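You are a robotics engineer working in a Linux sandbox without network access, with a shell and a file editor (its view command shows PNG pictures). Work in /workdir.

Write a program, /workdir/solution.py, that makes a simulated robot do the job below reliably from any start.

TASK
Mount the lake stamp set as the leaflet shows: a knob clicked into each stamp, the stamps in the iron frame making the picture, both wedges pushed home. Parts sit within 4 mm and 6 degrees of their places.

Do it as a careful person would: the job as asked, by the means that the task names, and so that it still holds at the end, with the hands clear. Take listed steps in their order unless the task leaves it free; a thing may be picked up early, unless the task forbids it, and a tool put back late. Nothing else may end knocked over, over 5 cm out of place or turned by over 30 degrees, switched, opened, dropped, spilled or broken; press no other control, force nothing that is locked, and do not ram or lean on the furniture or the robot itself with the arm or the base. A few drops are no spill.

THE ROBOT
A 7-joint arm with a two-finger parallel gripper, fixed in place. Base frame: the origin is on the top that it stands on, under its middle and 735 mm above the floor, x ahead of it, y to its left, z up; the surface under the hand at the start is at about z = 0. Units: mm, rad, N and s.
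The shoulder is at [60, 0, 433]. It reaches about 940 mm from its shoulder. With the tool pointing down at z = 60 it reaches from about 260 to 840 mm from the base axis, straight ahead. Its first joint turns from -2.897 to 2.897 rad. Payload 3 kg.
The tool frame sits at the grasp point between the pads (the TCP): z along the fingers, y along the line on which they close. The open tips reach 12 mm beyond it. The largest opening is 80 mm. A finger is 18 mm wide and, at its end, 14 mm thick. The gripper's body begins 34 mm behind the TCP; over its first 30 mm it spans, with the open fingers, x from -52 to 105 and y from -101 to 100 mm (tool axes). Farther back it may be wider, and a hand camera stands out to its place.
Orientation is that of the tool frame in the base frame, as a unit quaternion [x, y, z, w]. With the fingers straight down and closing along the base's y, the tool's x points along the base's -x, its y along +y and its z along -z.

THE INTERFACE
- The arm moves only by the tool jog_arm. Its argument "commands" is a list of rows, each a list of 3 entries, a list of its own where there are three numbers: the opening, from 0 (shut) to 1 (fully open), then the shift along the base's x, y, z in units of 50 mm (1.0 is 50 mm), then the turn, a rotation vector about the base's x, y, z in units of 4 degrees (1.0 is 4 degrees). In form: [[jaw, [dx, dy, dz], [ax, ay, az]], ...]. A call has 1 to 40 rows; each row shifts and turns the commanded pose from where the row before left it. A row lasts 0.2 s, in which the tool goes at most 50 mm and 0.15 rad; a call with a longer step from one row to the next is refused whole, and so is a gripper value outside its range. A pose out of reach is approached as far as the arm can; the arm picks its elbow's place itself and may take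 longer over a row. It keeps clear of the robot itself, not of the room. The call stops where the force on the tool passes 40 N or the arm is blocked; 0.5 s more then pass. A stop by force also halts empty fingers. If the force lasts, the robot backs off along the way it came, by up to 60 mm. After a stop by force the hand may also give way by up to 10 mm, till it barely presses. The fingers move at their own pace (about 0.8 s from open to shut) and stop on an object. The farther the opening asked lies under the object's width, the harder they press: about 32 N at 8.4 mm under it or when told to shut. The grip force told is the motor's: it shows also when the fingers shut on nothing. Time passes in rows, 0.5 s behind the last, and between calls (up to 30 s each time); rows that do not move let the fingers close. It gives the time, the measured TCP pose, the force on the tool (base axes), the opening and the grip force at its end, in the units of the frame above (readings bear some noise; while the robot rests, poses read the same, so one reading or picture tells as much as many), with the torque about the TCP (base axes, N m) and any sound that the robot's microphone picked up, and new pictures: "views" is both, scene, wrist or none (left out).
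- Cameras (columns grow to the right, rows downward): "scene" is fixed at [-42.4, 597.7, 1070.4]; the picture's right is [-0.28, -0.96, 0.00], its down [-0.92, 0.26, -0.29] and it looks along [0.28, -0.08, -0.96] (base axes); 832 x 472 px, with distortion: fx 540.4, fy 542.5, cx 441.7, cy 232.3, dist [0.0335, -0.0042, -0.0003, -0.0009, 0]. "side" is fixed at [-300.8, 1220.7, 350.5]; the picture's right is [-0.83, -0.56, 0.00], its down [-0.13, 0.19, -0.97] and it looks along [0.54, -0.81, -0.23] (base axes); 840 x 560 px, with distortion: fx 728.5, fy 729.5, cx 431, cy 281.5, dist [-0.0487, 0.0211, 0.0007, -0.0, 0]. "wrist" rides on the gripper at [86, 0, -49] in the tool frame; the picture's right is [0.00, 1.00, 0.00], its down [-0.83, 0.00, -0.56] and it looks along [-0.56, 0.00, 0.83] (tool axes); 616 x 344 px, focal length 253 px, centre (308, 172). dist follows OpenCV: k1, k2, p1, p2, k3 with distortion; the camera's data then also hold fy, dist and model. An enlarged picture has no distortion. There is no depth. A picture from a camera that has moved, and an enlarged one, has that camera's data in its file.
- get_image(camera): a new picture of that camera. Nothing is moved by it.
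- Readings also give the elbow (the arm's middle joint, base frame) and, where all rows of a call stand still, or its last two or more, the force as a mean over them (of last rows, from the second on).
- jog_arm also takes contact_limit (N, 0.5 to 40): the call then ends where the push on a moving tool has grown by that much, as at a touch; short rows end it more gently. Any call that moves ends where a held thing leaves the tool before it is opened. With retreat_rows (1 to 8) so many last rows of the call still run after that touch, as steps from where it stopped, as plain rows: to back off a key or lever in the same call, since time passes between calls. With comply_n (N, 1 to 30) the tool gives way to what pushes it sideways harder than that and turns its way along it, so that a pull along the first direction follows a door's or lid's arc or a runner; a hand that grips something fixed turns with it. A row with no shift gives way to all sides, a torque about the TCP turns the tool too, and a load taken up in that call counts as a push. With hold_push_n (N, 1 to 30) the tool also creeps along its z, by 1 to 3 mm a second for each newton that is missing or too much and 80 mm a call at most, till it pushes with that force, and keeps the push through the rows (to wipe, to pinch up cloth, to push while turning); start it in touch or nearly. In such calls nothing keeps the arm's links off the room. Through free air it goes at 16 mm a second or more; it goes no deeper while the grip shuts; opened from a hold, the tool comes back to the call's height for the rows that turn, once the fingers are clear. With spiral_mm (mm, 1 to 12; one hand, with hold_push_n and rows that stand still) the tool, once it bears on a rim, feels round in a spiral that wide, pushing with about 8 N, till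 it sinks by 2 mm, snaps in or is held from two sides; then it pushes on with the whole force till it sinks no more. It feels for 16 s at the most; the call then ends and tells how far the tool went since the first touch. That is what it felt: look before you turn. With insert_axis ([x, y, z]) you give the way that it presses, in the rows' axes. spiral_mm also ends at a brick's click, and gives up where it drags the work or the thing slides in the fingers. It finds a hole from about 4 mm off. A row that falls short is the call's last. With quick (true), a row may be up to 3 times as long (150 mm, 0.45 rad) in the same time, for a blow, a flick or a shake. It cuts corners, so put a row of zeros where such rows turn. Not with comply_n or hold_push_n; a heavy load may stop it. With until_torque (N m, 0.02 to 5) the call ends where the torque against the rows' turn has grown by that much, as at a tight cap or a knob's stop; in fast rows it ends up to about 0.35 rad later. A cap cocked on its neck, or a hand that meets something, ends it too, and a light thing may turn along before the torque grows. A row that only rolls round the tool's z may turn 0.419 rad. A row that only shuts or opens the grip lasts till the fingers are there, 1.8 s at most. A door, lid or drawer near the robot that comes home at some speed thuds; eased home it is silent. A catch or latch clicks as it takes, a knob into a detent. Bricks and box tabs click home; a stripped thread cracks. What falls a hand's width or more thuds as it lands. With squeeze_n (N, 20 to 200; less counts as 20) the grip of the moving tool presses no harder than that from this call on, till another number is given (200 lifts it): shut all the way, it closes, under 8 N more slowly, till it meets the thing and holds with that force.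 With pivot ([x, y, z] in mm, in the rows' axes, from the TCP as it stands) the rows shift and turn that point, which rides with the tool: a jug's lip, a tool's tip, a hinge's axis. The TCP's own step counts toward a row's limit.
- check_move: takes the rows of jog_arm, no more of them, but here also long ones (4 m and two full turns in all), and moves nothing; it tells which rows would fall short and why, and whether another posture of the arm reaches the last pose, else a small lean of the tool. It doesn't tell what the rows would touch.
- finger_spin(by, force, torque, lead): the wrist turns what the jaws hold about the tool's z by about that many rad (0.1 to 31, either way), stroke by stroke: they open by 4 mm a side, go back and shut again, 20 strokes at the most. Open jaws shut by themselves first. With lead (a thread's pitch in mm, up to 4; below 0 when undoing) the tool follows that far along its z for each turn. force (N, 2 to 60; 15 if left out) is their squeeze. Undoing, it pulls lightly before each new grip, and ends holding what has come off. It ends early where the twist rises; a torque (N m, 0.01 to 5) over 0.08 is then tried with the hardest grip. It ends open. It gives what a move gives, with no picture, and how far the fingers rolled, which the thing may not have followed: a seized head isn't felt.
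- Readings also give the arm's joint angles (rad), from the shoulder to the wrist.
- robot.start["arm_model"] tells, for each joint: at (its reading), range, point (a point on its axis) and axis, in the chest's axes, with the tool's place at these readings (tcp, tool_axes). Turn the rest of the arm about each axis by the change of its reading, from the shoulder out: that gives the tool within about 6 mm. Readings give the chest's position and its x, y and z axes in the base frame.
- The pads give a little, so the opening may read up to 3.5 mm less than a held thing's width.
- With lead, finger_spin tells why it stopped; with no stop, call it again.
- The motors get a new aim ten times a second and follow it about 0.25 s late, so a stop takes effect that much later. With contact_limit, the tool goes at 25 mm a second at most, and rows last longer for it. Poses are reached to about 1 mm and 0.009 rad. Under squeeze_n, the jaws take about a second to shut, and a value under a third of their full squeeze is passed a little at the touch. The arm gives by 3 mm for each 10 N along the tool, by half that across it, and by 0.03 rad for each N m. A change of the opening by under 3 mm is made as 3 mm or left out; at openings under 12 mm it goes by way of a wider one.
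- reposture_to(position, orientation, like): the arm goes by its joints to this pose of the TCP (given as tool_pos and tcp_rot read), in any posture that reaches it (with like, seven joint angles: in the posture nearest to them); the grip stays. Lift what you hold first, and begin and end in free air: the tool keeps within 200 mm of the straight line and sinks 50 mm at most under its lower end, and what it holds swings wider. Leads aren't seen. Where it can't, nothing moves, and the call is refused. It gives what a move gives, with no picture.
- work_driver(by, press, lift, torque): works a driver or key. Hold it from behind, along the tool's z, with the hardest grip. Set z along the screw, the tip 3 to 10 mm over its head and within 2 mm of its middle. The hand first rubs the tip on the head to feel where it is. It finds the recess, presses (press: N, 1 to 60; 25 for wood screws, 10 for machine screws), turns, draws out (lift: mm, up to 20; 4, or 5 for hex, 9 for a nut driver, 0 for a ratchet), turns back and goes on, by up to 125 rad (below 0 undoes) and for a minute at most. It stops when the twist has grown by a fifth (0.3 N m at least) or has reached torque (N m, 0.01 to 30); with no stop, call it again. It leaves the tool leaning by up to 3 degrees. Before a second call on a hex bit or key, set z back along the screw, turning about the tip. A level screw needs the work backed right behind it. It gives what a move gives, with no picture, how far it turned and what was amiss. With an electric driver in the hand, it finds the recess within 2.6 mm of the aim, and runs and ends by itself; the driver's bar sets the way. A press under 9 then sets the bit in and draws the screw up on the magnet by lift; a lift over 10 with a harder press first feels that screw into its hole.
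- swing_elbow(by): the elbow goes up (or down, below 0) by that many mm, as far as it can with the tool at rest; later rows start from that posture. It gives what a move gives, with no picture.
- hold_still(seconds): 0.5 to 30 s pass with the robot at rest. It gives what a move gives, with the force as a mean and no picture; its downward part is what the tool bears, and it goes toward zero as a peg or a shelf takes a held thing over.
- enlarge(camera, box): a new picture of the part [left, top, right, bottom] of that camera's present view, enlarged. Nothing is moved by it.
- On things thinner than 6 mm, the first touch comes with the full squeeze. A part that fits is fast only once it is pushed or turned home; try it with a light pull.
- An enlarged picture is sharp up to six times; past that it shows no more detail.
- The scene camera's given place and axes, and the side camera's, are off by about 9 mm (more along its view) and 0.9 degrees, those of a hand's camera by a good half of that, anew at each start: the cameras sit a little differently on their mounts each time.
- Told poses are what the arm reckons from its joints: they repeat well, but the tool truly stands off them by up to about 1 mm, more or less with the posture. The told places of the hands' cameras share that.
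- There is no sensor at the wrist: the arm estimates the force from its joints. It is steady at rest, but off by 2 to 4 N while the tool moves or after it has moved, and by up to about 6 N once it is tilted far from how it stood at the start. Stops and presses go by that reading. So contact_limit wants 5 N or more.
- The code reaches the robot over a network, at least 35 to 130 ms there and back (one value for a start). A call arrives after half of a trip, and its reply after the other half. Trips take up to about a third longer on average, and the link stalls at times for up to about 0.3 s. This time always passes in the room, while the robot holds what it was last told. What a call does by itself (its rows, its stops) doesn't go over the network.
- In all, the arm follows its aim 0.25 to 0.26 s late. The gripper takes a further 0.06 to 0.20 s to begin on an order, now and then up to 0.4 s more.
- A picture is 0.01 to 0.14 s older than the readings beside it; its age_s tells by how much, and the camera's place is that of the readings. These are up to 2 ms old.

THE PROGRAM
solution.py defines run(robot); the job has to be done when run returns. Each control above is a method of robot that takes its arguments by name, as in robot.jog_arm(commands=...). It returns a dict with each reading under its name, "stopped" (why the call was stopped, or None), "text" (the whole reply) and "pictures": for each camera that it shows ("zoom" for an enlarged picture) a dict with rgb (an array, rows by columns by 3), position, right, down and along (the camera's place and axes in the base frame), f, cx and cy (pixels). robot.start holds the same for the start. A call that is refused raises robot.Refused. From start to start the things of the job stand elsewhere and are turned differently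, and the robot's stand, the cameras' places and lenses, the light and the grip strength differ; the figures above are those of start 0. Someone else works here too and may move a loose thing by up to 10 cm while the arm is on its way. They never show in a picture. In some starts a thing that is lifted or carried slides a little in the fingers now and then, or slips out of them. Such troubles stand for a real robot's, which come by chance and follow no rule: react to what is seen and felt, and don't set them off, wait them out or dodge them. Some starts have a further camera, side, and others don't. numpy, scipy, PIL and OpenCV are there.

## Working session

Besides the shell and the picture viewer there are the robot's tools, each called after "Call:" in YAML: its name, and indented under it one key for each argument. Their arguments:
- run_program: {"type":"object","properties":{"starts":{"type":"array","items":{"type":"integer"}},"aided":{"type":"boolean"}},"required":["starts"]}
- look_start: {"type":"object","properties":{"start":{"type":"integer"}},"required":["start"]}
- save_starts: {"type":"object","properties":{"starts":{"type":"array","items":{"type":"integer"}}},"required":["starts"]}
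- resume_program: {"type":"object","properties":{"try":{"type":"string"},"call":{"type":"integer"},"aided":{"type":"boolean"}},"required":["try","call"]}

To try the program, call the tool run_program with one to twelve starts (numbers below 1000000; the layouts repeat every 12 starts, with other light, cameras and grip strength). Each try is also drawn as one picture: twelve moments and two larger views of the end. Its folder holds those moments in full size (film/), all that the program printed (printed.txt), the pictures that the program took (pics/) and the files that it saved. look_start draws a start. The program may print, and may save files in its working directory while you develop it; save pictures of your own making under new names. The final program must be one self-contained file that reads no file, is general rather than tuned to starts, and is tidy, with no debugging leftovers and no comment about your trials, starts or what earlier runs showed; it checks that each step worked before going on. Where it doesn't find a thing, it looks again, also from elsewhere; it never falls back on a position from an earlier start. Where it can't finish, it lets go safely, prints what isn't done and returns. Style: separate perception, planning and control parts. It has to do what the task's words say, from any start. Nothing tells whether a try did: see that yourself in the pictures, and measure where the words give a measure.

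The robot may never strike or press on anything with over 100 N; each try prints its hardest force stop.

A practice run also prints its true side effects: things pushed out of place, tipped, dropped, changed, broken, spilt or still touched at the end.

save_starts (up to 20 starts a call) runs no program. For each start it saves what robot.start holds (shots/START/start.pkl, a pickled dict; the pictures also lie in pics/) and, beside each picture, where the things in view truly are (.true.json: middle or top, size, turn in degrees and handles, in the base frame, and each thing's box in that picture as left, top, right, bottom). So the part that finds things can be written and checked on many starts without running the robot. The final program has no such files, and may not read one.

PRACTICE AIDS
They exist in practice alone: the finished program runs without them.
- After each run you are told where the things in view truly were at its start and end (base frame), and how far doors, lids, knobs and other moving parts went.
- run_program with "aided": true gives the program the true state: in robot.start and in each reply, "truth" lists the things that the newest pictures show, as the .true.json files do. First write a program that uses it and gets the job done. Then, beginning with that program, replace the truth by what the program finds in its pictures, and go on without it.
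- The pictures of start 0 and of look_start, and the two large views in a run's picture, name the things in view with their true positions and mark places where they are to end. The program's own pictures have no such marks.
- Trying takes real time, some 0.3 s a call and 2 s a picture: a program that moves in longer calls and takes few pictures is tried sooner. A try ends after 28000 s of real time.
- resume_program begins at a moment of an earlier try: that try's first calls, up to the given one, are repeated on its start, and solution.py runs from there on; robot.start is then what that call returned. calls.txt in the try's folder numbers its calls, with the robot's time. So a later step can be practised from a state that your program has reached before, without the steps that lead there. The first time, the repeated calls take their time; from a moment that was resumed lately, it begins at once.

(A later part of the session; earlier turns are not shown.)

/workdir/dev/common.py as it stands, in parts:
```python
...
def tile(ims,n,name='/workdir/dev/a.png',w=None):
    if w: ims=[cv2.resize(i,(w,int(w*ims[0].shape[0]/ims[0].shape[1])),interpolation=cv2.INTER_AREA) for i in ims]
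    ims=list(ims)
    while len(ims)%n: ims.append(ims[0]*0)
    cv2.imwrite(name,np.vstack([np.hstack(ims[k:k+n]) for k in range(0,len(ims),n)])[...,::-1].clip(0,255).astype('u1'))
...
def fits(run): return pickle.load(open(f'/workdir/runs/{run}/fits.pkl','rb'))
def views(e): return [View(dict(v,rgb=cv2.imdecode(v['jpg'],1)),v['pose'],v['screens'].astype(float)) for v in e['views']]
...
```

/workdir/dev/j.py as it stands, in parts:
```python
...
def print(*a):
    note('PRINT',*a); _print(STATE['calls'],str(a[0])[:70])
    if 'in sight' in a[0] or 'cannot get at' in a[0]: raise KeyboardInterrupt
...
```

View /workdir/runs/022_start3/film.png

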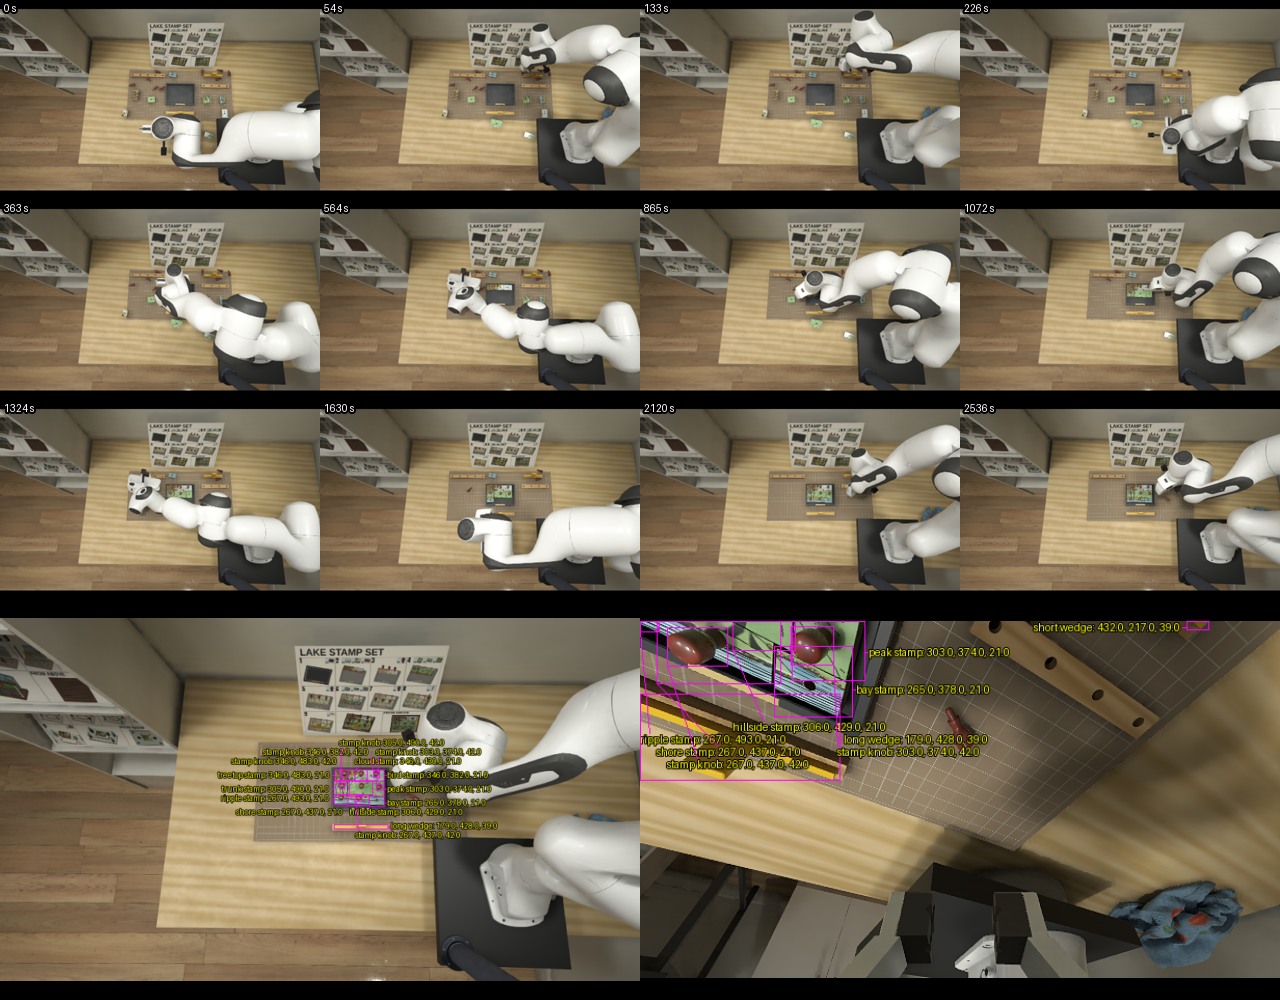

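```bash
cd /workdir/dev
python3 -c "
from common import *
F=fits('016_start6'); ims=[]
for i in (25,26,27):
    e=F[i]; print(i,e['who'],e['name'],e['match'],e['truth'],len(e['views']))
    for v in views(e): ims.append(v.rgb)
tile(ims[:4],2)
"; ls ../runs/017_start1/pics | wc -l; grep -n "left the tool" -A12 ../runs/017_start1/notes.txt | tail -16 | cut -c1-150
```

```text
25 inspect knob 0.5619307588569741 {'name': 'stamp knob', 'centre': [644.0, 265.0, 13.0], 'size': [17.0, 17.0, 41.0], 'yaw': 151.0, 'tilt': 81, 'foot_top_z': [0.0, 27.0]} 2
26 inspect knob 0.7627323096120993 {'name': 'stamp knob', 'centre': [644.0, 265.0, 13.0], 'size': [17.0, 17.0, 41.0], 'yaw': 151.0, 'tilt': 81, 'foot_top_z': [0.0, 27.0]} 2
27 inspect knob 0.635168058967069 {'name': 'stamp knob', 'centre': [644.0, 265.0, 13.0], 'size': [17.0, 17.0, 41.0], 'yaw': 151.0, 'tilt': 81, 'foot_top_z': [0.0, 27.0]} 2
340
--
301: 631 1092.2   ! jog_arm stopped in row 19: the held thing left the tool; t heard None f [2.3, -1.3, 1.0] w 56.7 at [ 33.5 -41.  114. ]
302: 631 1092.2   SETBACK in set_stamp stopped in row 19: the held thing left the tool
303: 631 1092.2 PRINT shore stamp: stopped in row 19: the held thing left the tool
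304- 631 1092.2 free_hand
305- 632 1093.2 overview  
306- 642 1108.6   fit inspect shore m0.48 at [ 39.4 -35.8  14.8] tilt 17.1 moved [ 1.   4.3 -0.3] 12.4 err [  7.2   5.8 -23. ] tt 4 #82
307- 642 1108.6 overview  
308- 646 1112.7 overview  
309- 650 1117.8 overview  
310- 654 1124.4 overview  
311- 658 1132.8 overview  
312- 662 1139.3 overview  
313- 666 1144.8 overview  
314- 670 1151.0 overview  
315- 674 1156.9 overview  
```

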